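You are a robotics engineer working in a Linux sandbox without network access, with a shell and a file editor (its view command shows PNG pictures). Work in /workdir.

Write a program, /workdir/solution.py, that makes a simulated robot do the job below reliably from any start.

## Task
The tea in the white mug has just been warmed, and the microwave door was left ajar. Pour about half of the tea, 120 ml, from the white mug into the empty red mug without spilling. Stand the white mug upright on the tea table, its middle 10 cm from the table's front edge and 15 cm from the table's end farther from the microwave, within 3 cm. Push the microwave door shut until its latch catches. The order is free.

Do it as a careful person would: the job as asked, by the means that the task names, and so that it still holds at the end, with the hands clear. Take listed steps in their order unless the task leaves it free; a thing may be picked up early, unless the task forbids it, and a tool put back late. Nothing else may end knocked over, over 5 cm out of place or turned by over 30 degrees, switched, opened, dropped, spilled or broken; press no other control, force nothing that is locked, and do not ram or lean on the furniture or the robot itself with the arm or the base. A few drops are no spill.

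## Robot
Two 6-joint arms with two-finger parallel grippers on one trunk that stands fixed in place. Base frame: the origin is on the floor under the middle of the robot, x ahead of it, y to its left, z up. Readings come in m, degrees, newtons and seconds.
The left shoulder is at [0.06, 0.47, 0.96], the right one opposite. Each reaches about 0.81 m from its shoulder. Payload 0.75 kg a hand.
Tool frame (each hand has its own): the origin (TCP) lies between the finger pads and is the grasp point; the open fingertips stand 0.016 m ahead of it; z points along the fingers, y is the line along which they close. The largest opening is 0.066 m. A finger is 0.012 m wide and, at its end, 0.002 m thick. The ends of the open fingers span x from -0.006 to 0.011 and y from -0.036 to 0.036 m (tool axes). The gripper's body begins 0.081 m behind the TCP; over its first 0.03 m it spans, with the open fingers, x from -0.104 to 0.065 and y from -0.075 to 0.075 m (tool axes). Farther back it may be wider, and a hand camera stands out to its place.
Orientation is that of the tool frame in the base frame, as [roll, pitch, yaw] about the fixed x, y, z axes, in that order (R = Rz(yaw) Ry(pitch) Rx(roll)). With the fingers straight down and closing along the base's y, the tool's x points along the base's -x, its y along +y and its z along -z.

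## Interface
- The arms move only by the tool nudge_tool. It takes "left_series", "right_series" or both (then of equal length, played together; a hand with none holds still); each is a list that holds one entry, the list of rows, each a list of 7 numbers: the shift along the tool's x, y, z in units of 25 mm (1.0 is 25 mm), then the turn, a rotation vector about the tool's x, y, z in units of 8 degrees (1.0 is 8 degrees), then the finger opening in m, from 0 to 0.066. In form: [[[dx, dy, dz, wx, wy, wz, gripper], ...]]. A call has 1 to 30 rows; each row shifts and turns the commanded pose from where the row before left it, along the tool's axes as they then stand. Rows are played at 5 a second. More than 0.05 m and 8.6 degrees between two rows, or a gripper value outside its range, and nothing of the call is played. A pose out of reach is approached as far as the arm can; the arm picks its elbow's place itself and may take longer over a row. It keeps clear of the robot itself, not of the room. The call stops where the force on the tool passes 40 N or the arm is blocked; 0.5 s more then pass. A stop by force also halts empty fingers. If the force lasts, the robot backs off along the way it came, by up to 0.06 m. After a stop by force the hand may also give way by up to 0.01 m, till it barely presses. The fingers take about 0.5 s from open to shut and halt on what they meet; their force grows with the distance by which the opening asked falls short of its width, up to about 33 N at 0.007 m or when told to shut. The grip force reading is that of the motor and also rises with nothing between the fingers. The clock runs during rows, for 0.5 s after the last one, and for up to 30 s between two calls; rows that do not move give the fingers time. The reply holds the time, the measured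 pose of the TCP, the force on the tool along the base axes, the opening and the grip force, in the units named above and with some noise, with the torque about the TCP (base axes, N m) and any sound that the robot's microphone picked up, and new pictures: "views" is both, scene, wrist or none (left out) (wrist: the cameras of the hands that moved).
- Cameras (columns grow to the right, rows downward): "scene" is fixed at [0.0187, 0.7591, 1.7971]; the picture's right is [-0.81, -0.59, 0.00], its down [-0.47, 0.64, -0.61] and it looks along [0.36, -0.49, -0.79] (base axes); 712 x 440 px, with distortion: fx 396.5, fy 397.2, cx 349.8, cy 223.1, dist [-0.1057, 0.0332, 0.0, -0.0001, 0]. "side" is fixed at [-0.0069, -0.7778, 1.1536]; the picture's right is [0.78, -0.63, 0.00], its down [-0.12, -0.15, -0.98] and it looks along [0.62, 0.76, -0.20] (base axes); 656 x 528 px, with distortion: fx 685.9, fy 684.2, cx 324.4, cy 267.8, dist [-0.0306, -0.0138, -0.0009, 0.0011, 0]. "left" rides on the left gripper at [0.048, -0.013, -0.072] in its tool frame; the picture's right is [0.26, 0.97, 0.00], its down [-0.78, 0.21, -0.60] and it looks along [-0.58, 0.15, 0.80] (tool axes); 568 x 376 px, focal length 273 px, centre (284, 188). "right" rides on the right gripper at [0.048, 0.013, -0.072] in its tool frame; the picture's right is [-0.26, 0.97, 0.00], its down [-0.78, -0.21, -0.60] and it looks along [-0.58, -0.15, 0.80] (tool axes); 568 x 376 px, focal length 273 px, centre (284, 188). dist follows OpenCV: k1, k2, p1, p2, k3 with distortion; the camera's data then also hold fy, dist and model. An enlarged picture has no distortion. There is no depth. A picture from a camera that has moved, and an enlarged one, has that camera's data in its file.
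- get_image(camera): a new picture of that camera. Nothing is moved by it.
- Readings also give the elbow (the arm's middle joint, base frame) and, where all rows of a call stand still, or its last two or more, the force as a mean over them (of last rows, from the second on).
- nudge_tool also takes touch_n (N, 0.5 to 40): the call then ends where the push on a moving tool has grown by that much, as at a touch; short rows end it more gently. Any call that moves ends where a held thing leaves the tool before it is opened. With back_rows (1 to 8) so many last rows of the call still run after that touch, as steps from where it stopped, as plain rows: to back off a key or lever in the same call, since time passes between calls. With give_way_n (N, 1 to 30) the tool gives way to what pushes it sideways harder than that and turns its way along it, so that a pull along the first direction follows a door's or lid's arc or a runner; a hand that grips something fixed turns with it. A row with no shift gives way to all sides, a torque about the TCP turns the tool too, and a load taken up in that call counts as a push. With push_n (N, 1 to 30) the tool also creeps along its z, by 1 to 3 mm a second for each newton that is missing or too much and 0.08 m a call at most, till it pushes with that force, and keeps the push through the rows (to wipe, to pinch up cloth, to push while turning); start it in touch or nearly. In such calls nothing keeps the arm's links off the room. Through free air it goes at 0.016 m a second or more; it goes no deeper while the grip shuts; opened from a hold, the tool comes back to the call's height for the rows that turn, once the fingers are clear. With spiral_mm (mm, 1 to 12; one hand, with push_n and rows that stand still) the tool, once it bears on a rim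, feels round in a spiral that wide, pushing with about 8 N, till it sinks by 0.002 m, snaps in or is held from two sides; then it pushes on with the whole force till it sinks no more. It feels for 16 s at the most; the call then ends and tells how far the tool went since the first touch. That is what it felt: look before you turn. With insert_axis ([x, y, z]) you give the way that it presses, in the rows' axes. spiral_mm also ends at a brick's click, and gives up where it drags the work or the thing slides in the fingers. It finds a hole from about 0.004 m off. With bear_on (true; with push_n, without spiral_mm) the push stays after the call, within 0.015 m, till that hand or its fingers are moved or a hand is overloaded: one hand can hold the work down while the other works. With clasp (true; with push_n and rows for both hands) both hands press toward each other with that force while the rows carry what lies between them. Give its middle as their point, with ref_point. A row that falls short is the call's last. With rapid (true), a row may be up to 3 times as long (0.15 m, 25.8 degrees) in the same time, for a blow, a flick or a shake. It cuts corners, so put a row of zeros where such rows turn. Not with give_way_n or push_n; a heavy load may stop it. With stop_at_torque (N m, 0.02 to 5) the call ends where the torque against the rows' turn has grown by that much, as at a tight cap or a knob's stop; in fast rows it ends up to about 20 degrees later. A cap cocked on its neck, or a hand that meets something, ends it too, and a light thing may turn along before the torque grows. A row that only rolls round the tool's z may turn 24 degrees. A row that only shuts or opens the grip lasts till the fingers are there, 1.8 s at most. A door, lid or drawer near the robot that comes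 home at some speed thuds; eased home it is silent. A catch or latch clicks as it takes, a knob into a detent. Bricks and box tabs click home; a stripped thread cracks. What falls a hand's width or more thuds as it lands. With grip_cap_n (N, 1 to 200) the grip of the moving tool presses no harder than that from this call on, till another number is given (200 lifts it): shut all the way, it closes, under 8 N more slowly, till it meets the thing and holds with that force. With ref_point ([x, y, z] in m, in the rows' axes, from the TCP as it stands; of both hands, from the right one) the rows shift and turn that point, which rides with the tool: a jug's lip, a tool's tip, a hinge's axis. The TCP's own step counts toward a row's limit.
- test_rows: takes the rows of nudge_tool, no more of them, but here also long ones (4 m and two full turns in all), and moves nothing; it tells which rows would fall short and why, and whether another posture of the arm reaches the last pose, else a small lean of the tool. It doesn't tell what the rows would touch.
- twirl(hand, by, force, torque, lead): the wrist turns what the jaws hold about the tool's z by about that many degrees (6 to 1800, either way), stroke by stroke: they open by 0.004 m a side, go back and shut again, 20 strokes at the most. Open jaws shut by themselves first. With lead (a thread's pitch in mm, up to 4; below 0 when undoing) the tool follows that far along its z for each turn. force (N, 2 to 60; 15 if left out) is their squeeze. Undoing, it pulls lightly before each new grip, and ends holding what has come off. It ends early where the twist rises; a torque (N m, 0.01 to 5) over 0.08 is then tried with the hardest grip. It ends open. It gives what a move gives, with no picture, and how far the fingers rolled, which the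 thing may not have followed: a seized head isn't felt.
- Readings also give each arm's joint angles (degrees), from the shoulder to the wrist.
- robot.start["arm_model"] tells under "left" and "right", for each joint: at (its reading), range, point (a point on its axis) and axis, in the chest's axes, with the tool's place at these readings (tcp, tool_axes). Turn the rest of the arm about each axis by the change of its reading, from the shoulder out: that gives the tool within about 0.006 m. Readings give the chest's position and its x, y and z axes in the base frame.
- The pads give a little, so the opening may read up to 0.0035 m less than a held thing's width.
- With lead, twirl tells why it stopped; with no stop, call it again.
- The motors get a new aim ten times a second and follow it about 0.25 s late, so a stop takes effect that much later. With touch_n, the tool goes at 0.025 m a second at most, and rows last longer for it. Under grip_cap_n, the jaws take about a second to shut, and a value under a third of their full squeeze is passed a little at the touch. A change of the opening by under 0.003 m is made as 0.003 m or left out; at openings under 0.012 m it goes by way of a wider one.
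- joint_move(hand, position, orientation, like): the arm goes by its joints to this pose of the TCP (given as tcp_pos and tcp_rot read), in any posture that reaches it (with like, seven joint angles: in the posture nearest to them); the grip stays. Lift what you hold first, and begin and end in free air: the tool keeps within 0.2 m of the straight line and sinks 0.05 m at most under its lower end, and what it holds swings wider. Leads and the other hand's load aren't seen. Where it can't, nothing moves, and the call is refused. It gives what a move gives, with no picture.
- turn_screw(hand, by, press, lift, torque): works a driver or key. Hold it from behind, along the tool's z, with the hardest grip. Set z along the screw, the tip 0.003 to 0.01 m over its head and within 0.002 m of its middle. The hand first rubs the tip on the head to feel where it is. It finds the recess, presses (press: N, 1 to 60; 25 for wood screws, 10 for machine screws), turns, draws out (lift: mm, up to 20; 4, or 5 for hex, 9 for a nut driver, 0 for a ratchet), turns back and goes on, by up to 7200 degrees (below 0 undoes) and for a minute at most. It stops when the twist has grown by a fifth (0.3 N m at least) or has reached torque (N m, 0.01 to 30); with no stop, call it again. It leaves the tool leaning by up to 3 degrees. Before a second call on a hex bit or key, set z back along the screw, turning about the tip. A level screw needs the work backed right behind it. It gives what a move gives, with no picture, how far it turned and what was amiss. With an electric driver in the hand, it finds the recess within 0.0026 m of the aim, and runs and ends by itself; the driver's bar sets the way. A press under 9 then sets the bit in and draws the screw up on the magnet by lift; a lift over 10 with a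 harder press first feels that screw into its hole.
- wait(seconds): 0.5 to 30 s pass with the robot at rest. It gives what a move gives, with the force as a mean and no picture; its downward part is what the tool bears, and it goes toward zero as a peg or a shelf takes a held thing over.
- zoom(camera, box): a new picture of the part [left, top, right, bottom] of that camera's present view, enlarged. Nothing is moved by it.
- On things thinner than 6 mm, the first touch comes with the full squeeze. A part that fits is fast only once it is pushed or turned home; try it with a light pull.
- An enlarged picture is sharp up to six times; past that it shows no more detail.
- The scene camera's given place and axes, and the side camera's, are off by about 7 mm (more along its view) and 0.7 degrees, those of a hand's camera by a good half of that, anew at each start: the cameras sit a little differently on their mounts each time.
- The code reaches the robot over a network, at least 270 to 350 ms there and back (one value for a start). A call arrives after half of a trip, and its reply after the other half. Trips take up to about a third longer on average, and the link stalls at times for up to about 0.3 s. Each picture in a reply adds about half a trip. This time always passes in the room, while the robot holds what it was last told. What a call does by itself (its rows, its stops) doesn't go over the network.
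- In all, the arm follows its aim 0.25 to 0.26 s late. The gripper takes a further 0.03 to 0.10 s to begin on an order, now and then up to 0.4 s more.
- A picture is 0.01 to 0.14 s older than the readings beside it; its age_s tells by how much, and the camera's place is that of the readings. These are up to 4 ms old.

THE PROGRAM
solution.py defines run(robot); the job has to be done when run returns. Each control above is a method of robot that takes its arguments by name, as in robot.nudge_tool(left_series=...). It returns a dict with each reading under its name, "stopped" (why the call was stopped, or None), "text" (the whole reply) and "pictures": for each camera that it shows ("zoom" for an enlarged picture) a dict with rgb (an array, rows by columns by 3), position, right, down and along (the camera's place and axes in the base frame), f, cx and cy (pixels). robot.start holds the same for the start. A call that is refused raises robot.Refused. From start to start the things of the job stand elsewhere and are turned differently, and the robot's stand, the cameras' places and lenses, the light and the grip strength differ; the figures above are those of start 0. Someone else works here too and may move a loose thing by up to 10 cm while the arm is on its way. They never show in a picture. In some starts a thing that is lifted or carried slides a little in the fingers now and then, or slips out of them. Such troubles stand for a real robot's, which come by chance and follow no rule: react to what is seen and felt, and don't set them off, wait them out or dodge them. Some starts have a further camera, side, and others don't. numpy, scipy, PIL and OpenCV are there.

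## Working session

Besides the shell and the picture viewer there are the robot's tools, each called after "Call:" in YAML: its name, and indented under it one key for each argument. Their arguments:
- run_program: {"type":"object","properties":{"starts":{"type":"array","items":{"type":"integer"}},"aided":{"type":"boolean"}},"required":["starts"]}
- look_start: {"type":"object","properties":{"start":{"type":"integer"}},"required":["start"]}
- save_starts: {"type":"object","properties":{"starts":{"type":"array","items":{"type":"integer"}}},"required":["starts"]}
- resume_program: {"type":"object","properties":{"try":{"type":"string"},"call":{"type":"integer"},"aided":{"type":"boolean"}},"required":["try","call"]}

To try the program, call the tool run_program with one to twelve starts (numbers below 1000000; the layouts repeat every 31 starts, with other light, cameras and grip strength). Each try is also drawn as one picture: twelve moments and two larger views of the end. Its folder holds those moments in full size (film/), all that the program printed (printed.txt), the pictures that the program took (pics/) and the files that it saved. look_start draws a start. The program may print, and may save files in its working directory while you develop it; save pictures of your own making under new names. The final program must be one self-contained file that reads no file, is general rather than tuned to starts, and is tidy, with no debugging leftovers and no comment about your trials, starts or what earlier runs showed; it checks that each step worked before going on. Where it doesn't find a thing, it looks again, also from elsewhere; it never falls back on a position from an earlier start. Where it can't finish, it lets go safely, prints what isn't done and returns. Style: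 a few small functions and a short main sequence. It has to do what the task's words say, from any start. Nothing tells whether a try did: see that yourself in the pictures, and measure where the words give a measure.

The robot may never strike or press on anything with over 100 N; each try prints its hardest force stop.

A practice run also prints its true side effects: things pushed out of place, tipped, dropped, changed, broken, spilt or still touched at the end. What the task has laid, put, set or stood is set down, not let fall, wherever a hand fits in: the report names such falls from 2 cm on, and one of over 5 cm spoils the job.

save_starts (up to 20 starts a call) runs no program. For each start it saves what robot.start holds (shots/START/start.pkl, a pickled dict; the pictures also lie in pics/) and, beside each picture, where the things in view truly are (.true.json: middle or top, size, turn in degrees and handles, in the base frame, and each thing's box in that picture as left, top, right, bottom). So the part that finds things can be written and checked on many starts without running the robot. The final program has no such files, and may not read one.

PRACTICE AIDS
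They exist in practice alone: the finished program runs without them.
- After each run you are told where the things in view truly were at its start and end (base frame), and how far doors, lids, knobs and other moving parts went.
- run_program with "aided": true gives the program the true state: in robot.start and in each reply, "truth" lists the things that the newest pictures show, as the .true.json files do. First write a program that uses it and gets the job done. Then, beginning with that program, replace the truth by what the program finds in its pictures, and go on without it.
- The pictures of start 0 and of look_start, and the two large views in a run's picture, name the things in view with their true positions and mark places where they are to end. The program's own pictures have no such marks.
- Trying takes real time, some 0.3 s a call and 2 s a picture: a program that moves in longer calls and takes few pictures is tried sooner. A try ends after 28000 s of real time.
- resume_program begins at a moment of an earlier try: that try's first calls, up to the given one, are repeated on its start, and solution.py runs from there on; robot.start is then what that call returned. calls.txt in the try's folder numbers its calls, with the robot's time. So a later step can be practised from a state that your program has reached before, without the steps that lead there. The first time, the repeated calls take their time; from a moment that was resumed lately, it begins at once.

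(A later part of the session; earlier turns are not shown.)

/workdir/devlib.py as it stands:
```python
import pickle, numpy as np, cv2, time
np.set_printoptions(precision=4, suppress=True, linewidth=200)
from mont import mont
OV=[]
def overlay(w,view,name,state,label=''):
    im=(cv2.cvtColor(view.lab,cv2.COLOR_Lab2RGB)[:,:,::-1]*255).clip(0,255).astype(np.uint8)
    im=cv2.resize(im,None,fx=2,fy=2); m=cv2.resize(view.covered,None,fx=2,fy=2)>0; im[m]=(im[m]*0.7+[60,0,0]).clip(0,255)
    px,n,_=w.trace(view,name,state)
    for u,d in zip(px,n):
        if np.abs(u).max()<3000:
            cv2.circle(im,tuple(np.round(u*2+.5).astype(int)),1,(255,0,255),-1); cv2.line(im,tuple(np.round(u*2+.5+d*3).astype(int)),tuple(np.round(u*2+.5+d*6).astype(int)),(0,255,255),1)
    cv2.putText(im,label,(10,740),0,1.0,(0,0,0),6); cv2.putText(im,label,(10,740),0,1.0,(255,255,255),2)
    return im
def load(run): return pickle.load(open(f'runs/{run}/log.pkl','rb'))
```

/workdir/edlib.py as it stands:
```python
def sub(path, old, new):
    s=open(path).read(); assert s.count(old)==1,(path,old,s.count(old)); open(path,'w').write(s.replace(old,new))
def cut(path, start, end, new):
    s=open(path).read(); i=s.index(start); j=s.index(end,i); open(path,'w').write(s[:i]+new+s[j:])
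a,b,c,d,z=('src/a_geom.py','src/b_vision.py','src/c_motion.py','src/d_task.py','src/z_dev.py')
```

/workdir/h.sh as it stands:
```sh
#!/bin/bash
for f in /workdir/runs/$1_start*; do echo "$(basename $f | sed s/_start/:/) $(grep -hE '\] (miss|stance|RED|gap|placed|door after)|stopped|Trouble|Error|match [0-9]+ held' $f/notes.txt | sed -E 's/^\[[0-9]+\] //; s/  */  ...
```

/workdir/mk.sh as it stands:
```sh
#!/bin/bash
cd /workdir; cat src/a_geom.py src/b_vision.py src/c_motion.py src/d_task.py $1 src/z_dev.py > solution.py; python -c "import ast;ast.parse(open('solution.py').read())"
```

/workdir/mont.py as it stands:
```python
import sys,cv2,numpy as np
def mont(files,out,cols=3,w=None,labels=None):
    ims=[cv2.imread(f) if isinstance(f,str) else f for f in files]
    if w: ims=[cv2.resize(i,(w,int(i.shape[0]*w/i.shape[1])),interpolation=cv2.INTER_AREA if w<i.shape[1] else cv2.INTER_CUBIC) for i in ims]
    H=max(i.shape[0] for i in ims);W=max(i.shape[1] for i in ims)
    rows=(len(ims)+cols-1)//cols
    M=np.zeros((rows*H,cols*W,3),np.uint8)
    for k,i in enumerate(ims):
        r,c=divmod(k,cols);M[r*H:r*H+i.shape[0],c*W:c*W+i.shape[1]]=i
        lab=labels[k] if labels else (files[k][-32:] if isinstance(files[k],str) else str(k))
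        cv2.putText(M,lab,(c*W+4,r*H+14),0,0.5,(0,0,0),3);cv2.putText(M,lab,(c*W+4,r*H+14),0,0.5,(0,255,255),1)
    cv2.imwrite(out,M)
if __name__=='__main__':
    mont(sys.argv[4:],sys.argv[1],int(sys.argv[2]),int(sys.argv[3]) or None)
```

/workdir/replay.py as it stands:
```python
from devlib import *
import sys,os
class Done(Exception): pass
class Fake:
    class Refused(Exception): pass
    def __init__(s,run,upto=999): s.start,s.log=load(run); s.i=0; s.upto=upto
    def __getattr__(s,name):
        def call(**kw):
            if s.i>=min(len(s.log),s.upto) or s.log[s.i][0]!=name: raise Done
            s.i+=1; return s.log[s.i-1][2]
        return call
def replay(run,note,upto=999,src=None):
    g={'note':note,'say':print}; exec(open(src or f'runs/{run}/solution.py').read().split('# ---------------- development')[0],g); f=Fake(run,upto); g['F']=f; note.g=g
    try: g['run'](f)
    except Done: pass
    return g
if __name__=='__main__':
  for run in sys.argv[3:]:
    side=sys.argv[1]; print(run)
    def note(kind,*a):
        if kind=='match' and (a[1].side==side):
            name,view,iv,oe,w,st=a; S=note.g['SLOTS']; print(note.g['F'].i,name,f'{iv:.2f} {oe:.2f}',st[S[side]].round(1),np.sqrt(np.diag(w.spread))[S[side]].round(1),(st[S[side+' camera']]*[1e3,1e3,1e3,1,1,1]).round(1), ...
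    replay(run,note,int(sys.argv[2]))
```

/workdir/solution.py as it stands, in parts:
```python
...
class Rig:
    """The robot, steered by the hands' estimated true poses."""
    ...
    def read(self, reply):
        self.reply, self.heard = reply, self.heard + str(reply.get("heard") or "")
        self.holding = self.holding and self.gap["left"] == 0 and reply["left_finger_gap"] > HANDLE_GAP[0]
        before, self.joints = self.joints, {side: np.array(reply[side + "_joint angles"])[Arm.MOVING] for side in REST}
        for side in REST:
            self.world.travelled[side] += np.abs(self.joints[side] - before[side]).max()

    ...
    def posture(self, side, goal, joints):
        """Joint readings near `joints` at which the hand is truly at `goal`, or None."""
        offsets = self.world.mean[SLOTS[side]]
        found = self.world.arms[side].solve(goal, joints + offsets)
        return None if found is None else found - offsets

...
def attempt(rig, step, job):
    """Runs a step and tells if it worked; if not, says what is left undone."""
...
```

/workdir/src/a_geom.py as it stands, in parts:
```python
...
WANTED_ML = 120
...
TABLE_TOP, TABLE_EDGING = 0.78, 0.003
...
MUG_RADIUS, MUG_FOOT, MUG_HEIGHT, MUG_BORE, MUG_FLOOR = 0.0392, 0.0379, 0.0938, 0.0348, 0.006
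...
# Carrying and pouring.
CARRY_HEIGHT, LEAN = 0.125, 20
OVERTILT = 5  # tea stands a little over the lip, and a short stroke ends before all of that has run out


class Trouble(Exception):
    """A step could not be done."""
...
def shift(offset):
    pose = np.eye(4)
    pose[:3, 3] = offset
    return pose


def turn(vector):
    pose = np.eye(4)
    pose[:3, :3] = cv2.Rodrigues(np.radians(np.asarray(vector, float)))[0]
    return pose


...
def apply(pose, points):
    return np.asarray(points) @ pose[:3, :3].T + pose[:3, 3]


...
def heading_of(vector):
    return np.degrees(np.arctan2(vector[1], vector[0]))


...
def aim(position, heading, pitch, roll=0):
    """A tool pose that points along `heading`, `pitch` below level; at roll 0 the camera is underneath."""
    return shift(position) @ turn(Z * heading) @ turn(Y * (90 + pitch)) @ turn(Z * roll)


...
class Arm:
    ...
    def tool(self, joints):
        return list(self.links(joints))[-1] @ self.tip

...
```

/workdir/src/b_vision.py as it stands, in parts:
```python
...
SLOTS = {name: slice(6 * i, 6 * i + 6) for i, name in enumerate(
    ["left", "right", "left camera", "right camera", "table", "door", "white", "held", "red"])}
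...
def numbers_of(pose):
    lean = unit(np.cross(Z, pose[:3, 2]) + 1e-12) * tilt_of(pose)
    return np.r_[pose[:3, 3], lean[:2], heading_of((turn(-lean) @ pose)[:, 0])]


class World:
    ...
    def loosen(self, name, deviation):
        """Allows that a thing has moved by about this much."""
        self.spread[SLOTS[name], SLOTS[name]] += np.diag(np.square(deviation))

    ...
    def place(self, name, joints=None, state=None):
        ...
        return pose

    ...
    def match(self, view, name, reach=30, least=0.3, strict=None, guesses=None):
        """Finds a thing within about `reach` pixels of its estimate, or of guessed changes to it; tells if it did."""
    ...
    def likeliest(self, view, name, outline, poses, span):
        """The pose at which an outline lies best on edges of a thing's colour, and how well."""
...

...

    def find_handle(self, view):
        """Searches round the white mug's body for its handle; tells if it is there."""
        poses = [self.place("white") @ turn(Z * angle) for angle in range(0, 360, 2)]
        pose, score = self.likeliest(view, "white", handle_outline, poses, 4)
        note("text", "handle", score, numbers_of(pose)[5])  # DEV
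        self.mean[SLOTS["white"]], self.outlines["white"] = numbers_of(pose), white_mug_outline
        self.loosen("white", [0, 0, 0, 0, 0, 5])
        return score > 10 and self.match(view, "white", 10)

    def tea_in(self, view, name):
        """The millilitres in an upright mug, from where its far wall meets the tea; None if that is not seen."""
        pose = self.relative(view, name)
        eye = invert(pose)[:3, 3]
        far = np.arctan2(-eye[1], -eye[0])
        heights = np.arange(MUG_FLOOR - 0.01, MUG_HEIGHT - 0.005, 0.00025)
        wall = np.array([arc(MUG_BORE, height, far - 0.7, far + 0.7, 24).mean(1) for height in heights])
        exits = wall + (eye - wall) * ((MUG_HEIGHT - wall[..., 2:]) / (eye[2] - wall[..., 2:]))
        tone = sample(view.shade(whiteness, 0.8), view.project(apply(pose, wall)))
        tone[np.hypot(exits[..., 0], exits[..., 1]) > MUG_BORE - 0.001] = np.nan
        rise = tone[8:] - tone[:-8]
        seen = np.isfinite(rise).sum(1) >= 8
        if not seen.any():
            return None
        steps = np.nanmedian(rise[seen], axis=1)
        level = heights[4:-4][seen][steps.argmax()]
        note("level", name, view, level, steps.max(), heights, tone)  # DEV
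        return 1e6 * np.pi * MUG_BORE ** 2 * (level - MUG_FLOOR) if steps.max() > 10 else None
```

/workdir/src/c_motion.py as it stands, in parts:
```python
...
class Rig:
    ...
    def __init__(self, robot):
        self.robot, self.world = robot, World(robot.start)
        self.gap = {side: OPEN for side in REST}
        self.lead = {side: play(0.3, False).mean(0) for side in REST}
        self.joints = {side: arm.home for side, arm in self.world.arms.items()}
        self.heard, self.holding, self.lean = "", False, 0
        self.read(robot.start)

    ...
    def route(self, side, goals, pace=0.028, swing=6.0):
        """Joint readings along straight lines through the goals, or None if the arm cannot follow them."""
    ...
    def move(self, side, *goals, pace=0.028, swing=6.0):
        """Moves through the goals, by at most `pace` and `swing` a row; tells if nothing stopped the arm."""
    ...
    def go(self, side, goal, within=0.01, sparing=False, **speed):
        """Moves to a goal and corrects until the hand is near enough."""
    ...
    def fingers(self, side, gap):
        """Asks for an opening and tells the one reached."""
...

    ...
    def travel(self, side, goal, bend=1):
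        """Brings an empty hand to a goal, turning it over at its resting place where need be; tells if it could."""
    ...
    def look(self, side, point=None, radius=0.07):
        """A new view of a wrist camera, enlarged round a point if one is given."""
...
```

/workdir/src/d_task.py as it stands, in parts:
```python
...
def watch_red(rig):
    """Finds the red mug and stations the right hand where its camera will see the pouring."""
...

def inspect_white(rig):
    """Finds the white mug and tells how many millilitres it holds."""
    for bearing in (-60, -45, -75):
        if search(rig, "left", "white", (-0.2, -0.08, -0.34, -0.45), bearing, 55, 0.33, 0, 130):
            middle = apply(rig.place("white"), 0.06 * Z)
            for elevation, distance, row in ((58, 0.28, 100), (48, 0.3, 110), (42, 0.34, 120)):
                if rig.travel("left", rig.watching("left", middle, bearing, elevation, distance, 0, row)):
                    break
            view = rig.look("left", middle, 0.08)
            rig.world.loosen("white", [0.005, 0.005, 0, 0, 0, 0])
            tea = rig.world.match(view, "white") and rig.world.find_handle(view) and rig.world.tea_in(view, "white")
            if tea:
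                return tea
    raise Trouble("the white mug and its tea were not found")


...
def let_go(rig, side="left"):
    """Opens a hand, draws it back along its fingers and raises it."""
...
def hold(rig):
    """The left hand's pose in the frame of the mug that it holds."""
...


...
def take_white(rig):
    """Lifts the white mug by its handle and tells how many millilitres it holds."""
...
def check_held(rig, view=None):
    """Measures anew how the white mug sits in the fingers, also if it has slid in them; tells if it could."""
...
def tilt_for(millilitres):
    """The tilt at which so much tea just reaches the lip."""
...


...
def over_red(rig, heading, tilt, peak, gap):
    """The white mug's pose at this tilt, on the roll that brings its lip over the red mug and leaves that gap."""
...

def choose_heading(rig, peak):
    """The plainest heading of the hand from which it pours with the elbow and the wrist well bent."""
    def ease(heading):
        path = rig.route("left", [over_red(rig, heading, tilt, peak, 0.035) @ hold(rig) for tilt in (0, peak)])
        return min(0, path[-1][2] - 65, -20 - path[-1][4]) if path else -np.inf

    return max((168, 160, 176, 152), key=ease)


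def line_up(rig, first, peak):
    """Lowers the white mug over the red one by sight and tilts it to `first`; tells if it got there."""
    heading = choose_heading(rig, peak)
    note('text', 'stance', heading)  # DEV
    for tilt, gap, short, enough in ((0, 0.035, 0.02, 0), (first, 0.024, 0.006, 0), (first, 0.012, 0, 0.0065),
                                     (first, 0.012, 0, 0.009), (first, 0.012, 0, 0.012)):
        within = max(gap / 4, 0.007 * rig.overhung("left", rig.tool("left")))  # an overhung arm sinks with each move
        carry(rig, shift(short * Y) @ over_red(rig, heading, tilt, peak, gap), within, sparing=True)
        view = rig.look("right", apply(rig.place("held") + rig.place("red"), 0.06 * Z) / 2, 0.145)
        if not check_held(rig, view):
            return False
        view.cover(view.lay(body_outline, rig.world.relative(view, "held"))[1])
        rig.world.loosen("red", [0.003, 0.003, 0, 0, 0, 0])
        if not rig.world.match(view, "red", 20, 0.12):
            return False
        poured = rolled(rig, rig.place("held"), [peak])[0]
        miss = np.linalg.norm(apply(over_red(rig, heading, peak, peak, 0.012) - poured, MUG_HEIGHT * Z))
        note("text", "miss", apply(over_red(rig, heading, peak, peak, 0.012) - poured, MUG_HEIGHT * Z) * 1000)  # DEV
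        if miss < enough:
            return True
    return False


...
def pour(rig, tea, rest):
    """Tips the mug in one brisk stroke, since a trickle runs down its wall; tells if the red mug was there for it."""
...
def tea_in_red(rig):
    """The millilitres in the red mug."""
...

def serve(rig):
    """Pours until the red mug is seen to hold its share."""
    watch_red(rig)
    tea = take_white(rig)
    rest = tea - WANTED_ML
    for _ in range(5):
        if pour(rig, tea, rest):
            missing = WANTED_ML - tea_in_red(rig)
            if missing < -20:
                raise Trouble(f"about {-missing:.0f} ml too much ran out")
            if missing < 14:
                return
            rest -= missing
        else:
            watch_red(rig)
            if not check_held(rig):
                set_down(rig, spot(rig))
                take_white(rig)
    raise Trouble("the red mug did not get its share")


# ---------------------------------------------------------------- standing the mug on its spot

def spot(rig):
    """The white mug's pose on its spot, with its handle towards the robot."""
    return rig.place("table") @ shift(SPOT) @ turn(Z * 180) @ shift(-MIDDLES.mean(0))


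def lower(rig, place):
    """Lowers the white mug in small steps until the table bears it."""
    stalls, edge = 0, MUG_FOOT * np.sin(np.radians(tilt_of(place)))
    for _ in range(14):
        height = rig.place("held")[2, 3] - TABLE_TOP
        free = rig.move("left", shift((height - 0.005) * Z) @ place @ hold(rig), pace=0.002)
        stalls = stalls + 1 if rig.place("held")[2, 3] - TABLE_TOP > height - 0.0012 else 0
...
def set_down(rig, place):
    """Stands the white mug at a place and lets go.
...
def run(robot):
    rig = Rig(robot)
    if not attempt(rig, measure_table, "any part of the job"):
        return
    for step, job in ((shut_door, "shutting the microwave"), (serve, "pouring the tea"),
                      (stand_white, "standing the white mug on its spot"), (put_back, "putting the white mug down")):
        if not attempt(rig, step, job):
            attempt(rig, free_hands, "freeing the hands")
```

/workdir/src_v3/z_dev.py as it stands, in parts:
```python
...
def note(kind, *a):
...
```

```bash
cd /workdir && cp -r src src_v4 && cat > ed.py <<'E'
from edlib import *
cut(b, '    def find_handle(self, view):', '    def tea_in(self', '''    def handled(self, view, name):
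        """A mug's pose, turned so that its handle lies best on the picture, and how well it does."""
        poses = [self.place(name) @ turn(Z * angle) for angle in range(0, 360, 2)]
        return self.likeliest(view, name, handle_outline, poses, 4)

    def find_handle(self, view):
        """Searches round the white mug's body for its handle; tells if it is there."""
        pose, score = self.handled(view, "white")
        note("text", "handle", score, numbers_of(pose)[5])  # DEV
        self.mean[SLOTS["white"]], self.outlines["white"] = numbers_of(pose), white_mug_outline
        self.loosen("white", [0, 0, 0, 0, 0, 5])
        return score > 10 and self.match(view, "white", 10)

''')
sub(d, '''def inspect_white(rig):''', '''def slide_red(rig, place):
    """Takes the red mug by its rim, clear of the handle, and slides it over the table to a place."""
    def pinch(standoff):
        return aim(rig.place("red")[:3, 3] + rim, 10, 60, 180) @ shift(-standoff * Z)

    handle = rig.world.handled(rig.look("right", apply(rig.place("red"), 0.05 * Z), 0.09), "red")[0][:3, 0]
    side = turn(Z * 10)[:3, 1]
    rim = np.copysign(MUG_RADIUS - 0.002, -handle @ side) * side + (MUG_HEIGHT - 0.002) * Z
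    note("text", "slide", heading_of(handle), rim, rig.place("red")[:3, 3], place)  # DEV
    if not rig.travel("right", pinch(0.13)):
        raise Trouble("the red mug is out of reach")
    for standoff in (0.13, 0.06):
        rig.go("right", pinch(standoff), within=0.005)
        rig.world.loosen("red", [0.01, 0.01, 0, 0, 0, 0])
        if not rig.world.match(rig.look("right"), "red"):
            raise Trouble("the red mug was lost from sight")
    rig.fingers("right", 0.036)
    rig.go("right", pinch(0), within=0.003, pace=0.008)
    if rig.fingers("right", 0.0) > 0.001:
        note("text", "gap", rig.reply["right_finger_gap"], rig.reply["right_grip_force"])  # DEV
        rig.move("right", shift(place - rig.place("red")[:3, 3] + 0.003 * Z) @ rig.tool("right"), pace=0.005)
    let_go(rig, "right")
    watch_red(rig)
    note("text", "slid", rig.place("red")[:3, 3] - place)  # DEV


def inspect_white(rig):''')
cut(d, 'def choose_heading(rig, peak):', 'def line_up(', '''def choose_heading(rig, peak):
    """The plainest heading of the hand from which it pours with the elbow and the wrist well bent, or None."""
    ease = {}
    for heading in (168, 160, 176, 152):
        path = rig.route("left", [over_red(rig, heading, tilt, peak, 0.035) @ hold(rig) for tilt in (0, peak)])
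        if path:
            ease[heading] = min(0, path[-1][2] - 65, -20 - path[-1][4])
    return max(ease, key=ease.get, default=None)


''')
cut(d, 'def serve(rig):', '# ---------------------------------------------------------------- standing', '''def serve(rig):
    """Pours until the red mug is seen to hold its share; one that stands too far off is drawn near for that."""
    watch_red(rig)
    tea = take_white(rig)
    rest = tea - WANTED_ML
    for _ in range(5):
        if choose_heading(rig, tilt_for(rest) + OVERTILT) is None:
            rig.red_home = rig.place("red")[:3, 3] if rig.red_home is None else rig.red_home
            slide_red(rig, apply(rig.place("table"), [0.09, 0, 0]) * [1, 0, 1] + (rig.place("red")[1, 3] + 0.11) * Y)
        elif pour(rig, tea, rest):
            missing = WANTED_ML - tea_in_red(rig)
            if missing < -20:
                raise Trouble(f"about {-missing:.0f} ml too much ran out")
            if missing < 14:
                return
            rest -= missing
        else:
            watch_red(rig)
            if not check_held(rig):
                set_down(rig, spot(rig))
                take_white(rig)
    raise Trouble("the red mug did not get its share")


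def return_red(rig):
    """Slides the red mug back to where it stood, if it was drawn near."""
    for _ in range(3):
        if rig.red_home is None or np.linalg.norm(rig.place("red")[:3, 3] - rig.red_home) < 0.025:
            return
        slide_red(rig, rig.red_home)
    raise Trouble("the red mug does not follow the hand")


''')
sub(c, 'self.heard, self.holding, self.lean = "", False, 0', 'self.heard, self.holding, self.lean, self.red_home = "", False, 0, None')
sub(d, '''(stand_white, "standing the white mug on its spot"), (put_back, "putting the white mug down")):''', '''(stand_white, "standing the white mug on its spot"), (put_back, "putting the white mug down"),
                      (return_red, "putting the red mug back")):''')
E
python ed.py && ./mk.sh
```

```text
(no output)
```

Call:
run_program:
  starts: [82]

```text
start 82: the program ran to its end; ended at 173 s after 89 calls; force stops 0; side effects: none; picture: runs/038_start82/film.png
truly, at the start (base frame, m): mug middle [0.526, 0.019, 0.827], turned 180.0 degrees; mug middle [0.511, -0.107, 0.827], turned -139.0 degrees; microwave door middle [0.602, -0.129, 0.916], turned to 20.0 degrees (shut 0.0, open 100.0); teaspoon middle [0.51, -0.273, 0.787], turned -90.0 degrees; microwave power dial middle [0.63, -0.353, 0.967], turned to 180.0 degrees (shut 0.0, open 180.0); microwave timer dial middle [0.63, -0.353, 0.874], turned to 0.0 degrees (shut 0.0, open 300.0)
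truly, at the end (base frame, m): mug middle [0.545, 0.241, 0.827], turned 171.0 degrees; mug middle [0.511, -0.107, 0.827], turned -139.0 degrees; tea table top [0.56, -0.05, 0.78], turned 90.0 degrees; microwave door middle [0.658, -0.134, 0.916], turned to -0.0 degrees (shut 0.0, open 100.0); microwave power dial middle [0.63, -0.353, 0.967], turned to 180.0 degrees (shut 0.0, open 180.0); microwave timer dial middle [0.63, -0.353, 0.874], turned to 0.0 degrees (shut 0.0, open 300.0); mug middle [0.8, -0.132, 1.087], turned 90.0 degrees; teaspoon middle [0.51, -0.273, 0.787], turned -90.0 degrees; sponge middle [0.611, -0.424, 0.796]; kettle switch middle [0.713, 0.193, 0.818], turned to 0.0 degrees (shut 0.0, open 14.0); microwave turntable middle [0.793, -0.142, 0.828], turned to 0.0 degrees (shut 0.0, open 90.0)
truly, parts that move: microwave door turns from 0 (shut) to 100 (open) degrees: 20 at the start, -0 to 20 on the way, -0 at the end; microwave power dial turns from 0 (shut) to 180 (open) degrees: 180 at the start, 180 to 180 on the way, 180 at the end; microwave timer dial turns from 0 (shut) to 300 (open) degrees: 0 at the start, 0 to 0 on the way, 0 at the end; kettle lid turns from 0 (shut) to 82 (open) degrees: -0 at the start, -0 to -0 on the way, -0 at the end; kettle switch turns from 0 (shut) to 14 (open) degrees: 0 at the start, 0 to 0 on the way, 0 at the end; microwave turntable turns from 0 (shut) to 90 (open) degrees: 0 at the start, 0 to 0 on the way, 0 at the end
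```

```bash
cd /workdir && awk '/slide/{p=1} p' runs/038_start82/notes.txt | grep -vE 'down|mv l' | cut -c1-190 | sed 's/  */ /g' | head -70
```

```text
(no output)
```

```bash
cd /workdir && ./h.sh 038; grep -l "log.pkl" x*.py; cat x8.py | head -30; grep -nE 'stance|match .* red|held' runs/037_start82/notes.txt | cut -c1-120; sed -n 55,66p runs/037_start82/calls.txt | cut -c1-120
```

```text
038:82 door -0 True g0.0094 s168 h0.79(3,22) [5 -49 -17] h0.84(2,23) [-5 -2 -18] h0.84(2,24) [0 0 0] RED 109 h0.81(1,19) placed [0.0055 -0.0101]  

SHOT = [0]
def shot(rig, lab):
    o = rig.robot.zoom(camera="right", box=[214, 50, 384, 220]); cv2.imwrite(f"z{SHOT[0]:02d}.jpg", o["pictures"]["zoom"]["rgb"][:, :, ::-1]); SHOT[0] += 1
    t = max((t for t in o["truth"] if t["name"] == "mug" and t["centre"][2] < 1.05), key=lambda t: t["centre"][1])
    say("SHOT", SHOT[0] - 1, lab, round(rig.reply["left_finger_gap"] * 1000, 1), round(rig.reply["left_grip_force"]), "rel", np.round((np.array(t["handles"][0]) - rig.reply["left_tcp_pos"]) * 1000), "h-c", np.round((np.array(t["handles"][0]) - t["centre"]) * 1000), "foot", t["foot_top_z"][0], "yaw", t["yaw"], "tilt", t["tilt"], rig.reply.get("heard") or "")
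    return t["tilt"]
def deep(rig, dp):
    def approach(standoff): return rig.place("white") @ GRASP @ shift(-standoff * Z)
    assert rig.travel("left", shift(0.05 * Z) @ approach(0.16 + dp), -1)
    for lift, standoff in ((0.05, 0.16), (0, 0.13), (0, 0.065)):
        rig.go("left", shift(lift * Z) @ approach(standoff + dp), within=0.005 + lift)
        rig.world.loosen("white", [0.008, 0.008, 0.002, 0, 0, 4])
        if not rig.world.match(rig.look("left"), "white"): say("SHOT nomatch")
    rig.fingers("left", 0.028)
    for standoff in (0.045, 0.028, 0.012, 0): rig.go("left", approach(standoff + dp), within=0.002, pace=0.008)
    if dp:
        rig.fingers("left", 0.018)
        rig.go("left", approach(dp / 2), within=0.002, pace=0.004)
        rig.go("left", approach(0), within=0.002, pace=0.004)
    rig.fingers("left", 0.0); rig.holding = True
def run(robot):
    global GRASP
    rig = Rig(robot); measure_table(rig); watch_red(rig)
    for x, z, al, p, dp, lean, back in CANDS:
        GRASP = shift([x, 0.002, z]) @ turn(Y * al) @ aim([0, 0, 0], 90, p) @ shift(dp * Z)
        say("SHOT ====", x, z, al, p, dp, lean, back)
        inspect_white(rig); deep(rig, dp); home = rig.tool("left"); mug = rig.place("white")
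        rig.move("left", shift(0.015 * Z) @ home, pace=0.003)
        rig.go("left", shift(0.09 * Z) @ mug @ turn(np.array([lean, back, 0])) @ invert(mug) @ home, pace=0.012, swing=3); shot(rig, "lifted")
38:[24] match 9 red 1.00 0.70 [ 0.5273 -0.0982  0.78    0.      0.     -0.3109] 
41:[26] match 11 red 1.00 0.63 [ 0.5289 -0.0967  0.78    0.      0.     -0.3109] 
74:[55] stance 168
76:[57] match 20 held 1.00 0.80 [  0.5139  -0.1072   0.9751 -21.468   -6.5947 178.2403] [-0.0017 -0.011   0.0032  5.664 
77:[57] match 21 red 1.00 0.11 [ 0.5182 -0.0938  0.78    0.      0.     -0.3109] 
85:[63] match 23 red 1.00 0.74 [ 0.5788 -0.141   0.78    0.      0.      0.3853] 
88:[65] match 25 red 1.00 0.72 [ 0.5787 -0.1405  0.78    0.      0.      0.3853] 
89:[66] match 26 held 1.00 0.79 [   0.5532    0.2531    0.9048  -20.1535   -9.6889 -173.208 ] [ 0.0024 -0.0024  0.0016  
90:[66] stance 168
115:[70] match 27 held 1.00 0.82 [   0.5614    0.257     0.8399  -20.1039  -11.88   -174.5051] [ 0.0038 -0.0035  0.0022 
55 95.9 s nudge_tool
56 99.5 s nudge_tool
57 99.9 s zoom
58 101.4 s nudge_tool
59 105.4 s nudge_tool
60 112.5 s nudge_tool
61 119.0 s nudge_tool
62 120.8 s nudge_tool
63 121.2 s get_image
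64 123.8 s nudge_tool
65 124.2 s get_image
66 124.8 s zoom
```

```bash
cd /workdir && cat > mkres.py <<'E'
# mkres.py run call body.py -> xr.py : rebuilds the rig's state at that call of an earlier try
import sys, pickle, base64, zlib, numpy as np
from replay import Fake, Done
run, call, body = sys.argv[1], int(sys.argv[2]), open(sys.argv[3]).read()
g={'note':lambda *a:None,'say':print,'traceback':__import__('traceback')}; exec(open(f'runs/{run}/solution.py').read().split('# ---------------- development')[0],g)
keep=[]; R=g['Rig']; oi=R.__init__
def init(s,r): oi(s,r); keep.append(s)
R.__init__=init; f=Fake(run,call)
try: g['run'](f)
except Done: pass
r=keep[0]; st=dict(f.start); st['pictures']={k:dict(v,rgb=np.zeros_like(v['rgb'])) for k,v in st['pictures'].items() if k in('left','right')}
S=dict(start=st,mean=r.world.mean,spread=r.world.spread,lead=r.lead,gap=r.gap,lean=r.lean,holding=r.holding,joints=r.joints)
open('xr.py','w').write(f'''
def restored(robot):
    import base64, zlib, pickle
    S = pickle.loads(zlib.decompress(base64.b64decode("{base64.b64encode(zlib.compress(pickle.dumps(S))).decode()}")))
    robot.start = S["start"]; rig = Rig(robot)
    rig.world.mean, rig.world.spread = S["mean"], S["spread"]
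    rig.lead, rig.gap, rig.lean, rig.holding, rig.joints = S["lead"], S["gap"], S["lean"], S["holding"], S["joints"]
    return rig
'''+body); print('at',f.i)
E
cat > x11.py <<'E'
def run(robot):
    global take_white
    rig = restored(robot); real = take_white
    def once(rig):
        globals()["take_white"] = real
        return 203
    take_white = once
    for step, job in ((serve, "pour"), (stand_white, "stand"), (put_back, "down"), (return_red, "red back")):
        if not attempt(rig, step, job):
            attempt(rig, free_hands, "freeing the hands")
E
python mkres.py 037_start82 66 x11.py && ./mk.sh xr.py
```

```text
Not done: pouring the tea, because the left arm cannot reach where it has to go.
Traceback (most recent call last):
  File "<string>", line 1051, in attempt
  File "<string>", line 962, in serve
  File "<string>", line 935, in pour
  File "<string>", line 893, in line_up
  File "<string>", line 795, in carry
  File "<string>", line 583, in go
  File "<string>", line 537, in move
Trouble: the left arm cannot reach where it has to go

at 66
```

Call:
resume_program:
  try: "037_start82"
  call: 66

```text
start 82: the program ran to its end; ended at 185 s after 37 calls; force stops 0; side effects: none; picture: runs/039_start82/film.png
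truly, at the start (base frame, m): mug middle [0.526, 0.019, 0.827], turned 180.0 degrees; mug middle [0.511, -0.107, 0.827], turned -139.0 degrees; microwave door middle [0.602, -0.129, 0.916], turned to 20.0 degrees (shut 0.0, open 100.0); teaspoon middle [0.51, -0.273, 0.787], turned -90.0 degrees; microwave power dial middle [0.63, -0.353, 0.967], turned to 180.0 degrees (shut 0.0, open 180.0); microwave timer dial middle [0.63, -0.353, 0.874], turned to 0.0 degrees (shut 0.0, open 300.0)
truly, at the end (base frame, m): mug middle [0.545, 0.241, 0.827], turned -178.0 degrees; mug middle [0.562, -0.156, 0.827], turned -136.0 degrees; tea table top [0.56, -0.05, 0.78], turned 90.0 degrees; microwave door middle [0.658, -0.134, 0.916], turned to -0.0 degrees (shut 0.0, open 100.0); teaspoon middle [0.51, -0.273, 0.787], turned -90.0 degrees; microwave power dial middle [0.63, -0.353, 0.967], turned to 180.0 degrees (shut 0.0, open 180.0); microwave timer dial middle [0.63, -0.353, 0.874], turned to 0.0 degrees (shut 0.0, open 300.0); microwave turntable middle [0.793, -0.142, 0.828], turned to 0.0 degrees (shut 0.0, open 90.0); mug middle [0.8, -0.132, 1.087], turned 90.0 degrees; sponge middle [0.611, -0.424, 0.796]; kettle switch middle [0.713, 0.193, 0.818], turned to 0.0 degrees (shut 0.0, open 14.0); kettle middle [0.81, 0.217, 0.894], turned -90.0 degrees
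truly, parts that move: microwave door turns from 0 (shut) to 100 (open) degrees: 20 at the start, 0 to 20 on the way, -0 at the end; microwave power dial turns from 0 (shut) to 180 (open) degrees: 180 at the start, 180 to 180 on the way, 180 at the end; microwave timer dial turns from 0 (shut) to 300 (open) degrees: 0 at the start, 0 to 0 on the way, 0 at the end; kettle lid turns from 0 (shut) to 82 (open) degrees: -0 at the start, -0 to -0 on the way, -0 at the end; kettle switch turns from 0 (shut) to 14 (open) degrees: 0 at the start, 0 to 0 on the way, 0 at the end; microwave turntable turns from 0 (shut) to 90 (open) degrees: 0 at the start, 0 to 0 on the way, 0 at the end
Not done: pour, because the red mug was lost from sight.
```

```bash
cd /workdir && ls -d runs/039*; awk '/slide/{p=1} p' runs/039*/notes.txt | grep -vE 'down|mv l' | cut -c1-190 | sed 's/  */ /g' | head -70
```

```text
runs/039_start82
[5] slide -135.5 [-0.0065 0.0366 0.0918] [ 0.5786 -0.1367 0.78 ] [ 0.5366 -0.0267 0.78 ]
[6] mv r t 133.8 [ 0.33 -0.27 1.1 ] err [ 1. -1.7 1.2] [-0.1 -0.3 0.1] q [ -1. -13. 129. 82. 85. 47.] F [13.1, -1.8, 0.3] 0.0659 
[9] mv r t 141.2 [ 0.508 -0.111 0.984] err [ 5.2 -3.5 7. ] [-0.2 -0.5 -0.3] q [ 43. 27. 70. -19. 60. -139.] F [-14.4, -12.8, -6.0] 0.0659 
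[10] mv r t 142.5 [ 0.508 -0.111 0.984] err [3.6 1.5 6.7] [ 0.5 -0.6 -0.3] q [ 43. 27. 70. -19. 60. -138.] F [3.5, 3.3, 5.9] 0.0659 
[11] mv r t 143.5 [ 0.508 -0.111 0.984] err [ 0.4 -0.4 -2.1] [-0.1 0.2 -0. ] q [ 43. 27. 72. -19. 59. -139.] F [9.7, 9.1, 5.2] 0.0659 
[12] match 4 red 0.89 0.62 [ 0.5789 -0.134 0.78 0. 0. 0.5496] 
[13] mv r t 145.5 [ 0.543 -0.103 0.924] err [ 0.8 -3.4 -4.8] [-0.8 0.4 0.2] q [ 41. 36. 68. -20. 54. -139.] F [-16.4, -13.7, -0.4] 0.0659 
[14] mv r t 146.6 [ 0.543 -0.103 0.924] err [ 0.7 -0.1 -4.6] [-0.3 0.2 0.2] q [ 41. 36. 68. -20. 54. -139.] F [1.3, 0.8, -3.6] 0.0659 
[15] match 5 red 0.90 0.34 [ 0.576 -0.134 0.78 0. 0. 0.5496] 
[15] Traceback (most recent call last):
 File "solution.py", line 1094, in attempt
 step(rig)
 ~~~~^^^^^
 File "solution.py", line 995, in serve
 slide_red(rig, apply(rig.place("table"), [0.09, 0, 0]) * [1, 0, 1] + (rig.place("red")[1, 3] + 0.11) * Y)
 ~~~~~~~~~^^^^^^^^^^^^^^^^^^^^^^^^^^^^^^^^^^^^^^^^^^^^^^^^^^^^^^^^^^^^^^^^^^^^^^^^^^^^^^^^^^^^^^^^^^^^^^^^
 File "solution.py", line 761, in slide_red
 raise Trouble("the red mug was lost from sight")
<run_path>.Trouble: the red mug was lost from sight

[20] match 6 held 0.00 0.00 [ 0.5622 0.2562 0.8431 -19.7602 -12.0373 -172.4601] [ 0.0024 -0.0027 0.0018 5.6017 -6.0435 15.1965]
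[20] match 7 held 0.00 0.00 [ 0.5622 0.2562 0.8431 -19.7602 -12.0373 -172.4601] [ 0.0024 -0.0027 0.0018 5.6017 -6.0435 15.1965]
[37] match 8 table 0.75 0.97 [0.4473 0.394 0.78 0. 0. 0.5663] 
[37] match 9 white 1.00 0.74 [ 0.5633 0.237 0.78 0. 0. -176.1025] 
[37] placed [ 0.0064 -0.0096 0. ]
```

```bash
cd /workdir && python mont.py v/m.jpg 2 620 runs/039_start82/ov004.jpg runs/039_start82/ov005.jpg
```

```text
(no output)
```

View /workdir/v/m.jpg

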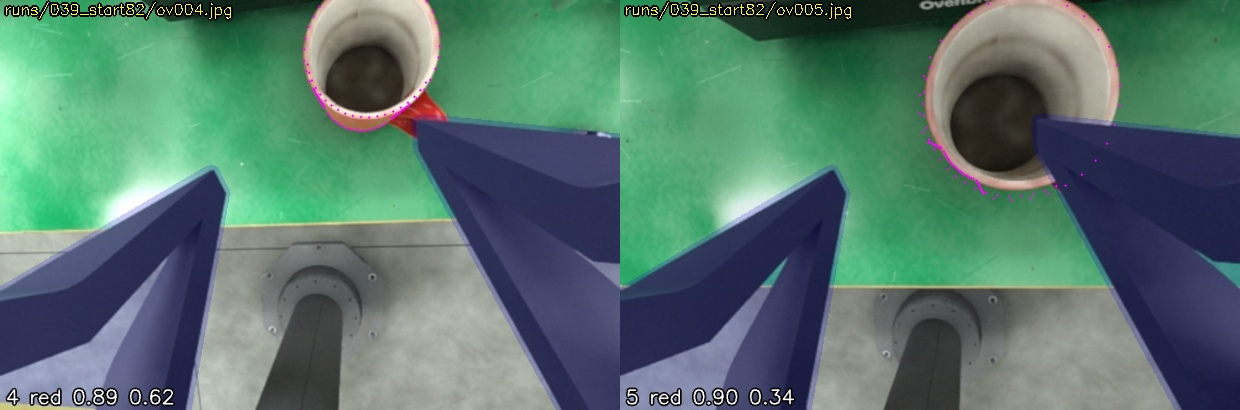

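```bash
cd /workdir && cat > ed.py <<'E'
from edlib import *
cut(d, '''    if not rig.travel("right", pinch(0.13)):''', '''    if rig.fingers("right", 0.0) > 0.001:''', '''    rig.world.loosen("red", [0.005, 0.005, 0, 0, 0, 0])
    if not (rig.travel("right", pinch(0.14)) and rig.world.match(rig.look("right"), "red")):
        raise Trouble("the red mug's rim cannot be reached")
    rig.fingers("right", 0.04)
    for standoff in (0.06, 0.03, 0):
        rig.go("right", pinch(standoff), within=0.004, pace=0.01)
''')
sub(d, '10, 60, 180)', '10, 55, 180)')
E
python ed.py && ./mk.sh xr.py
```

```text
(no output)
```

Call:
resume_program:
  try: "037_start82"
  call: 66

```text
start 82: the program ran to its end; ended at 204 s after 43 calls; force stops 0; side effects: none; picture: runs/040_start82/film.png
truly, at the start (base frame, m): mug middle [0.526, 0.019, 0.827], turned 180.0 degrees; mug middle [0.511, -0.107, 0.827], turned -139.0 degrees; microwave door middle [0.602, -0.129, 0.916], turned to 20.0 degrees (shut 0.0, open 100.0); teaspoon middle [0.51, -0.273, 0.787], turned -90.0 degrees; microwave power dial middle [0.63, -0.353, 0.967], turned to 180.0 degrees (shut 0.0, open 180.0); microwave timer dial middle [0.63, -0.353, 0.874], turned to 0.0 degrees (shut 0.0, open 300.0)
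truly, at the end (base frame, m): mug middle [0.54, 0.244, 0.827], turned 176.0 degrees; mug middle [0.57, -0.158, 0.827], turned -129.0 degrees; tea table top [0.56, -0.05, 0.78], turned 90.0 degrees; microwave door middle [0.658, -0.134, 0.916], turned to -0.0 degrees (shut 0.0, open 100.0); microwave power dial middle [0.63, -0.353, 0.967], turned to 180.0 degrees (shut 0.0, open 180.0); mug middle [0.8, -0.132, 1.087], turned 90.0 degrees; teaspoon middle [0.51, -0.273, 0.787], turned -90.0 degrees; microwave timer dial middle [0.63, -0.353, 0.874], turned to 0.0 degrees (shut 0.0, open 300.0); sponge middle [0.611, -0.424, 0.796]; kettle switch middle [0.713, 0.193, 0.818], turned to 0.0 degrees (shut 0.0, open 14.0)
truly, parts that move: microwave door turns from 0 (shut) to 100 (open) degrees: 20 at the start, -0 to 20 on the way, -0 at the end; microwave power dial turns from 0 (shut) to 180 (open) degrees: 180 at the start, 180 to 180 on the way, 180 at the end; microwave timer dial turns from 0 (shut) to 300 (open) degrees: 0 at the start, 0 to 0 on the way, 0 at the end; kettle switch turns from 0 (shut) to 14 (open) degrees: 0 at the start, 0 to 0 on the way, 0 at the end; kettle lid turns from 0 (shut) to 82 (open) degrees: -0 at the start, -0 to -0 on the way, -0 at the end; microwave turntable turns from 0 (shut) to 90 (open) degrees: 0 at the start, 0 to 0 on the way, 0 at the end
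Not done: pour, because the right arm cannot reach where it has to go.
```

```bash
cd /workdir && awk '/slide/{p=1} p' runs/040*/notes.txt | grep -vE 'down|mv l|table' | cut -c1-170 | sed 's/  */ /g' | head -70
```

```text
[5] slide -135.5 [-0.0065 0.0366 0.0918] [ 0.5779 -0.1366 0.78 ] [ 0.5363 -0.0266 0.78 ]
[6] mv r t 133.9 [ 0.33 -0.27 1.1 ] err [ 0.4 -1.5 0.9] [ 0. -0.2 0.1] q [ -1. -13. 129. 82. 86. 47.] F [14.2, -3.3, -0.3] 0.0659 
[9] mv r t 141 [ 0.492 -0.114 0.986] err [ 3.6 -3.2 7.9] [ 0.1 -0.6 -0.3] q [ 45. 22. 80. -25. 53. -132.] F [-13.4, -12.6, -3.8] 0.0659 
[10] match 4 red 0.97 0.64 [ 0.576 -0.1357 0.78 0. 0. 0.5438] 
[12] mv r t 146.4 [ 0.536 -0.105 0.921] err [ 4.5 -1.7 0.6] [-0.3 -0.1 -0.5] q [ 42. 33. 75. -27. 47. -132.] F [-14.5, -12.9, 0.2] 0.04 
[13] mv r t 147.5 [ 0.536 -0.105 0.921] err [ 3.3 2.2 -0. ] [ 0.4 -0.1 -0.3] q [ 42. 33. 75. -27. 46. -132.] F [12.6, 11.3, 1.4] 0.04 
[14] mv r t 148.9 [ 0.553 -0.102 0.896] err [ 1.1 -3.1 -1. ] [-0.4 -0.1 0.1] q [ 41. 37. 73. -27. 44. -132.] F [-15.6, -12.8, 1.8] 0.04 
[15] mv r t 150.4 [ 0.57 -0.099 0.872] err [ 1.7 -1.5 -1.7] [-0. 0.2 -0.1] q [ 40. 42. 68. -27. 44. -133.] F [-17.1, -13.5, 2.0] 0.04 
[16] gap 0.0059 20.7
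[16] Traceback (most recent call last):
 File "solution.py", line 1091, in attempt
 step(rig)
 ~~~~^^^^^
 File "solution.py", line 992, in serve
 ~~~~~~~~~^^^^^^^^^^^^^^^^^^^^^^^^^^^^^^^^^^^^^^^^^^^^^^^^^^^^^^^^^^^^^^^^^^^^^^^^^^^^^^^^^^^^^^^^^^^^^^^^
 File "solution.py", line 763, in slide_red
 rig.move("right", shift(place - rig.place("red")[:3, 3] + 0.003 * Z) @ rig.tool("right"), pace=0.005)
 ~~~~~~~~^^^^^^^^^^^^^^^^^^^^^^^^^^^^^^^^^^^^^^^^^^^^^^^^^^^^^^^^^^^^^^^^^^^^^^^^^^^^^^^^^^^^^^^^^^^^^
 File "solution.py", line 541, in move
 raise Trouble(f"the {side} arm cannot reach where it has to go")
<run_path>.Trouble: the right arm cannot reach where it has to go

[18] mv r t 157.9 [ 0.538 -0.106 0.92 ] err [ 1.6 1.7 -4.3] [ 0.1 -0. -0.1] q [ 42. 34. 75. -26. 46. -132.] F [17.3, 14.5, -4.0] 0.0259 
[20] mv r t 162.8 [ 0.493 -0.114 1.056] err [-1.3 -1.6 0.8] [-0.2 0.1 0.2] q [ 45. 20. 70. -22. 64. -139.] F [0.4, -0.7, -8.8] 0.0659 
[24] match 5 held 0.24 0.86 [ 0.5621 0.2574 0.8432 -18.0775 -11.4948 -172.5165] [ 0.0025 -0.0033 0.0019 4.0635 -6.5902 15.0893]
[24] match 6 held 0.24 0.86 [ 0.5621 0.2601 0.8445 -17.0433 -11.7934 -172.494 ] [ 0.0022 -0.0054 0.0033 2.9774 -6.4215 14.9671]
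[43] match 8 white 1.00 0.77 [ 0.5569 0.2385 0.78 0. 0. 177.1359] 
[43] placed [ 0.0004 -0.007 0. ]
```

```bash
cd /workdir && cat > t26.py <<'E'
import numpy as np, types
g={'note':lambda *a:None,'say':print}; exec(open('solution.py').read().split('# ---------------- development')[0],g); globals().update(g)
rig=restored(types.SimpleNamespace()); print(rig.world.arms['right'].limits.T)
q0=np.array([40,42,68,-27,44,-133.])
for h,p in ((10,55),(25,50),(25,40)):
  print('heading',h,'pitch',p)
  for x in (0.53,0.58,0.63):
    row=[]
    for y in (-0.2,-0.15,-0.1,-0.06,-0.02,0.02):
        s=turn(Z*h)[:3,1]*0.037; r=[]
        for k in (-1,1):
            q=rig.posture('right',aim(np.array([x,y,0.872])+k*s,h,p,180),q0); r.append('--' if q is None else f'{q[2]:.0f}({q[4]:.0f},{q[5]:.0f})')
        row.append('/'.join(r))
    print(' ',x,*row)
for x in (0.51,0.53,0.56,0.58,0.62):
    row=[]
    for y in np.arange(-0.14,0.03,0.02):
        rig.world.mean[SLOTS['red']][:2]=x,y; h=choose_heading(rig,71)
        row.append(f'{y:.2f}:'+('--' if h is None else f"{rig.route('left',[over_red(rig,h,t,71,0.035)@hold(rig) for t in (0,71)])[-1][2]:.0f}"))
    print(x,*row)
E
python t26.py
```

```text
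[[-175. -104.   37. -175. -105. -175.]
 [ 175.   70.  178.  175.  126.  175.]]
heading 10 pitch 55
  0.53 102(26,-136)/94(33,-126) 95(31,-130)/84(39,-124) 85(36,-128)/71(45,-124) 77(41,-127)/58(52,-125) 66(47,-127)/-- 51(55,-128)/--
  0.58 90(29,-146)/81(36,-136) 82(34,-141)/71(42,-134) 72(40,-137)/56(50,-133) 62(46,-136)/-- 48(53,-136)/-- --/--
  0.63 75(35,-155)/66(41,-145) 67(40,-149)/53(48,-143) 55(47,-146)/-- --/-- --/-- --/--
heading 25 pitch 50
  0.53 --/103(17,-143) 99(17,-157)/94(22,-137) 91(22,-148)/84(28,-135) 83(27,-144)/74(34,-135) 73(32,-143)/62(40,-136) 62(38,-142)/44(48,-139)
  0.58 --/92(20,-159) 86(22,-170)/83(25,-151) 78(27,-161)/72(32,-147) 69(32,-156)/60(38,-146) 58(37,-153)/44(46,-147) 43(45,-152)/--
  0.63 --/78(26,-170) --/68(31,-162) 61(34,-169)/55(38,-157) 50(40,-165)/-- --/-- --/--
heading 25 pitch 40
  0.53 112(6,-11)/110(11,-63) 106(8,-68)/102(15,-84) 98(12,-95)/92(20,-98) 91(16,-105)/83(24,-106) 82(21,-112)/72(29,-113) 72(26,-118)/58(35,-120)
  0.58 101(0,-67)/99(8,-97) 94(6,-135)/91(13,-111) 86(12,-130)/81(19,-118) 79(17,-131)/71(24,-123) 69(22,-133)/58(31,-128) 57(29,-136)/--
  0.63 --/87(10,-149) --/78(15,-141) 72(17,-157)/67(22,-140) 63(22,-152)/55(29,-141) 52(28,-151)/-- --/--
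0.51 -0.14:46 -0.12:56 -0.10:64 -0.08:70 -0.06:76 -0.04:81 -0.02:86 0.00:90 0.02:94
0.53 -0.14:-- -0.12:49 -0.10:58 -0.08:65 -0.06:71 -0.04:76 -0.02:81 0.00:85 0.02:89
0.56 -0.14:-- -0.12:-- -0.10:47 -0.08:56 -0.06:63 -0.04:67 -0.02:73 0.00:77 0.02:82
0.58 -0.14:-- -0.12:-- -0.10:-- -0.08:47 -0.06:56 -0.04:63 -0.02:66 0.00:71 0.02:76
0.62 -0.14:-- -0.12:-- -0.10:-- -0.08:-- -0.06:-- -0.04:46 -0.02:54 0.00:60 0.02:66
```

```bash
cd /workdir && cat > ed.py <<'E'
from edlib import *
sub(d, '10, 55, 180)', '18, 50, 180)')
sub(d, 'turn(Z * 10)[:3, 1]', 'turn(Z * 18)[:3, 1]')
sub(d, '''            rig.red_home = rig.place("red")[:3, 3] if rig.red_home is None else rig.red_home
            slide_red(rig, apply(rig.place("table"), [0.09, 0, 0]) * [1, 0, 1] + (rig.place("red")[1, 3] + 0.11) * Y)
''', '''            fetch_red(rig)
''')
cut(d, 'def return_red(rig):', '# ---------------------------------------------------------------- standing', '')
sub(d, '''def inspect_white(rig):''', '''def fetch_red(rig):
    """Slides the red mug to the nearest place along the table's front where the left hand can pour."""
    shoulder, x = rig.world.arms["left"].points[1], rig.place("table")[0, 3] + 0.08
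    if rig.red_home is None:
        rig.red_home = rig.place("red")[:3, 3]
    slide_red(rig, np.array([x, shoulder[1] - np.sqrt(POURING_REACH ** 2 - (x - shoulder[0]) ** 2), TABLE_TOP]))


def return_red(rig):
    """Slides the red mug back to where it stood, if it was fetched."""
    for tries_left in (2, 1, 0):
        if rig.red_home is None or np.linalg.norm(rig.place("red")[:3, 3] - rig.red_home) < 0.025:
            return
        if tries_left:
            slide_red(rig, rig.red_home)
    raise Trouble("the red mug does not follow the hand")


def inspect_white(rig):''')
sub(a, 'CARRY_HEIGHT, LEAN = 0.125, 20\n', 'CARRY_HEIGHT, LEAN = 0.125, 20\nPOURING_REACH = 0.72  # from the left shoulder to the red mug\n')
E
python ed.py && ./mk.sh xr.py && sed -i 's/for h,p in ((10,55),(25,50),(25,40))/for h,p in ((18,50),)/' t26.py && python t26.py | sed -n 3,6p
```

```text
heading 18 pitch 50
  0.53 106(15,-143)/101(22,-125) 99(20,-134)/92(27,-124) 91(26,-131)/81(34,-124) 82(31,-130)/70(39,-126) 73(36,-130)/56(46,-128) 60(42,-131)/--
  0.58 94(19,-159)/89(24,-140) 87(24,-149)/80(30,-137) 78(29,-144)/68(37,-136) 69(34,-141)/55(43,-136) 58(41,-141)/-- 41(49,-142)/--
  0.63 80(25,-169)/76(29,-153) 72(29,-160)/65(35,-148) 62(35,-154)/50(43,-146) 50(42,-152)/-- --/-- --/--
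```

Call:
resume_program:
  try: "037_start82"
  call: 66

```text
start 82: the program ran to its end; ended at 536 s after 196 calls; force stops 0; side effects: none; picture: runs/041_start82/film.png
truly, at the start (base frame, m): mug middle [0.526, 0.019, 0.827], turned 180.0 degrees; mug middle [0.511, -0.107, 0.827], turned -139.0 degrees; microwave door middle [0.602, -0.129, 0.916], turned to 20.0 degrees (shut 0.0, open 100.0); teaspoon middle [0.51, -0.273, 0.787], turned -90.0 degrees; microwave power dial middle [0.63, -0.353, 0.967], turned to 180.0 degrees (shut 0.0, open 180.0); microwave timer dial middle [0.63, -0.353, 0.874], turned to 0.0 degrees (shut 0.0, open 300.0)
truly, at the end (base frame, m): mug middle [0.544, 0.241, 0.827], turned -175.0 degrees; mug middle [0.573, -0.161, 0.827], turned -125.0 degrees; tea table top [0.56, -0.05, 0.78], turned 90.0 degrees; microwave door middle [0.658, -0.134, 0.916], turned to -0.0 degrees (shut 0.0, open 100.0); microwave power dial middle [0.63, -0.353, 0.967], turned to 180.0 degrees (shut 0.0, open 180.0); microwave timer dial middle [0.63, -0.353, 0.874], turned to 0.0 degrees (shut 0.0, open 300.0); mug middle [0.8, -0.132, 1.087], turned 90.0 degrees; teaspoon middle [0.51, -0.273, 0.787], turned -90.0 degrees; sponge middle [0.611, -0.424, 0.796]; microwave turntable middle [0.793, -0.142, 0.828], turned to 0.0 degrees (shut 0.0, open 90.0); kettle switch middle [0.713, 0.193, 0.818], turned to 0.0 degrees (shut 0.0, open 14.0)
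truly, parts that move: microwave door turns from 0 (shut) to 100 (open) degrees: 20 at the start, -0 to 20 on the way, -0 at the end; microwave power dial turns from 0 (shut) to 180 (open) degrees: 180 at the start, 180 to 180 on the way, 180 at the end; microwave timer dial turns from 0 (shut) to 300 (open) degrees: 0 at the start, 0 to 0 on the way, 0 at the end; kettle switch turns from 0 (shut) to 14 (open) degrees: 0 at the start, 0 to 0 on the way, 0 at the end; kettle lid turns from 0 (shut) to 82 (open) degrees: -0 at the start, -0 to -0 on the way, -0 at the end; microwave turntable turns from 0 (shut) to 90 (open) degrees: 0 at the start, 0 to 0 on the way, 0 at the end
Not done: pour, because the red mug did not get its share.
```

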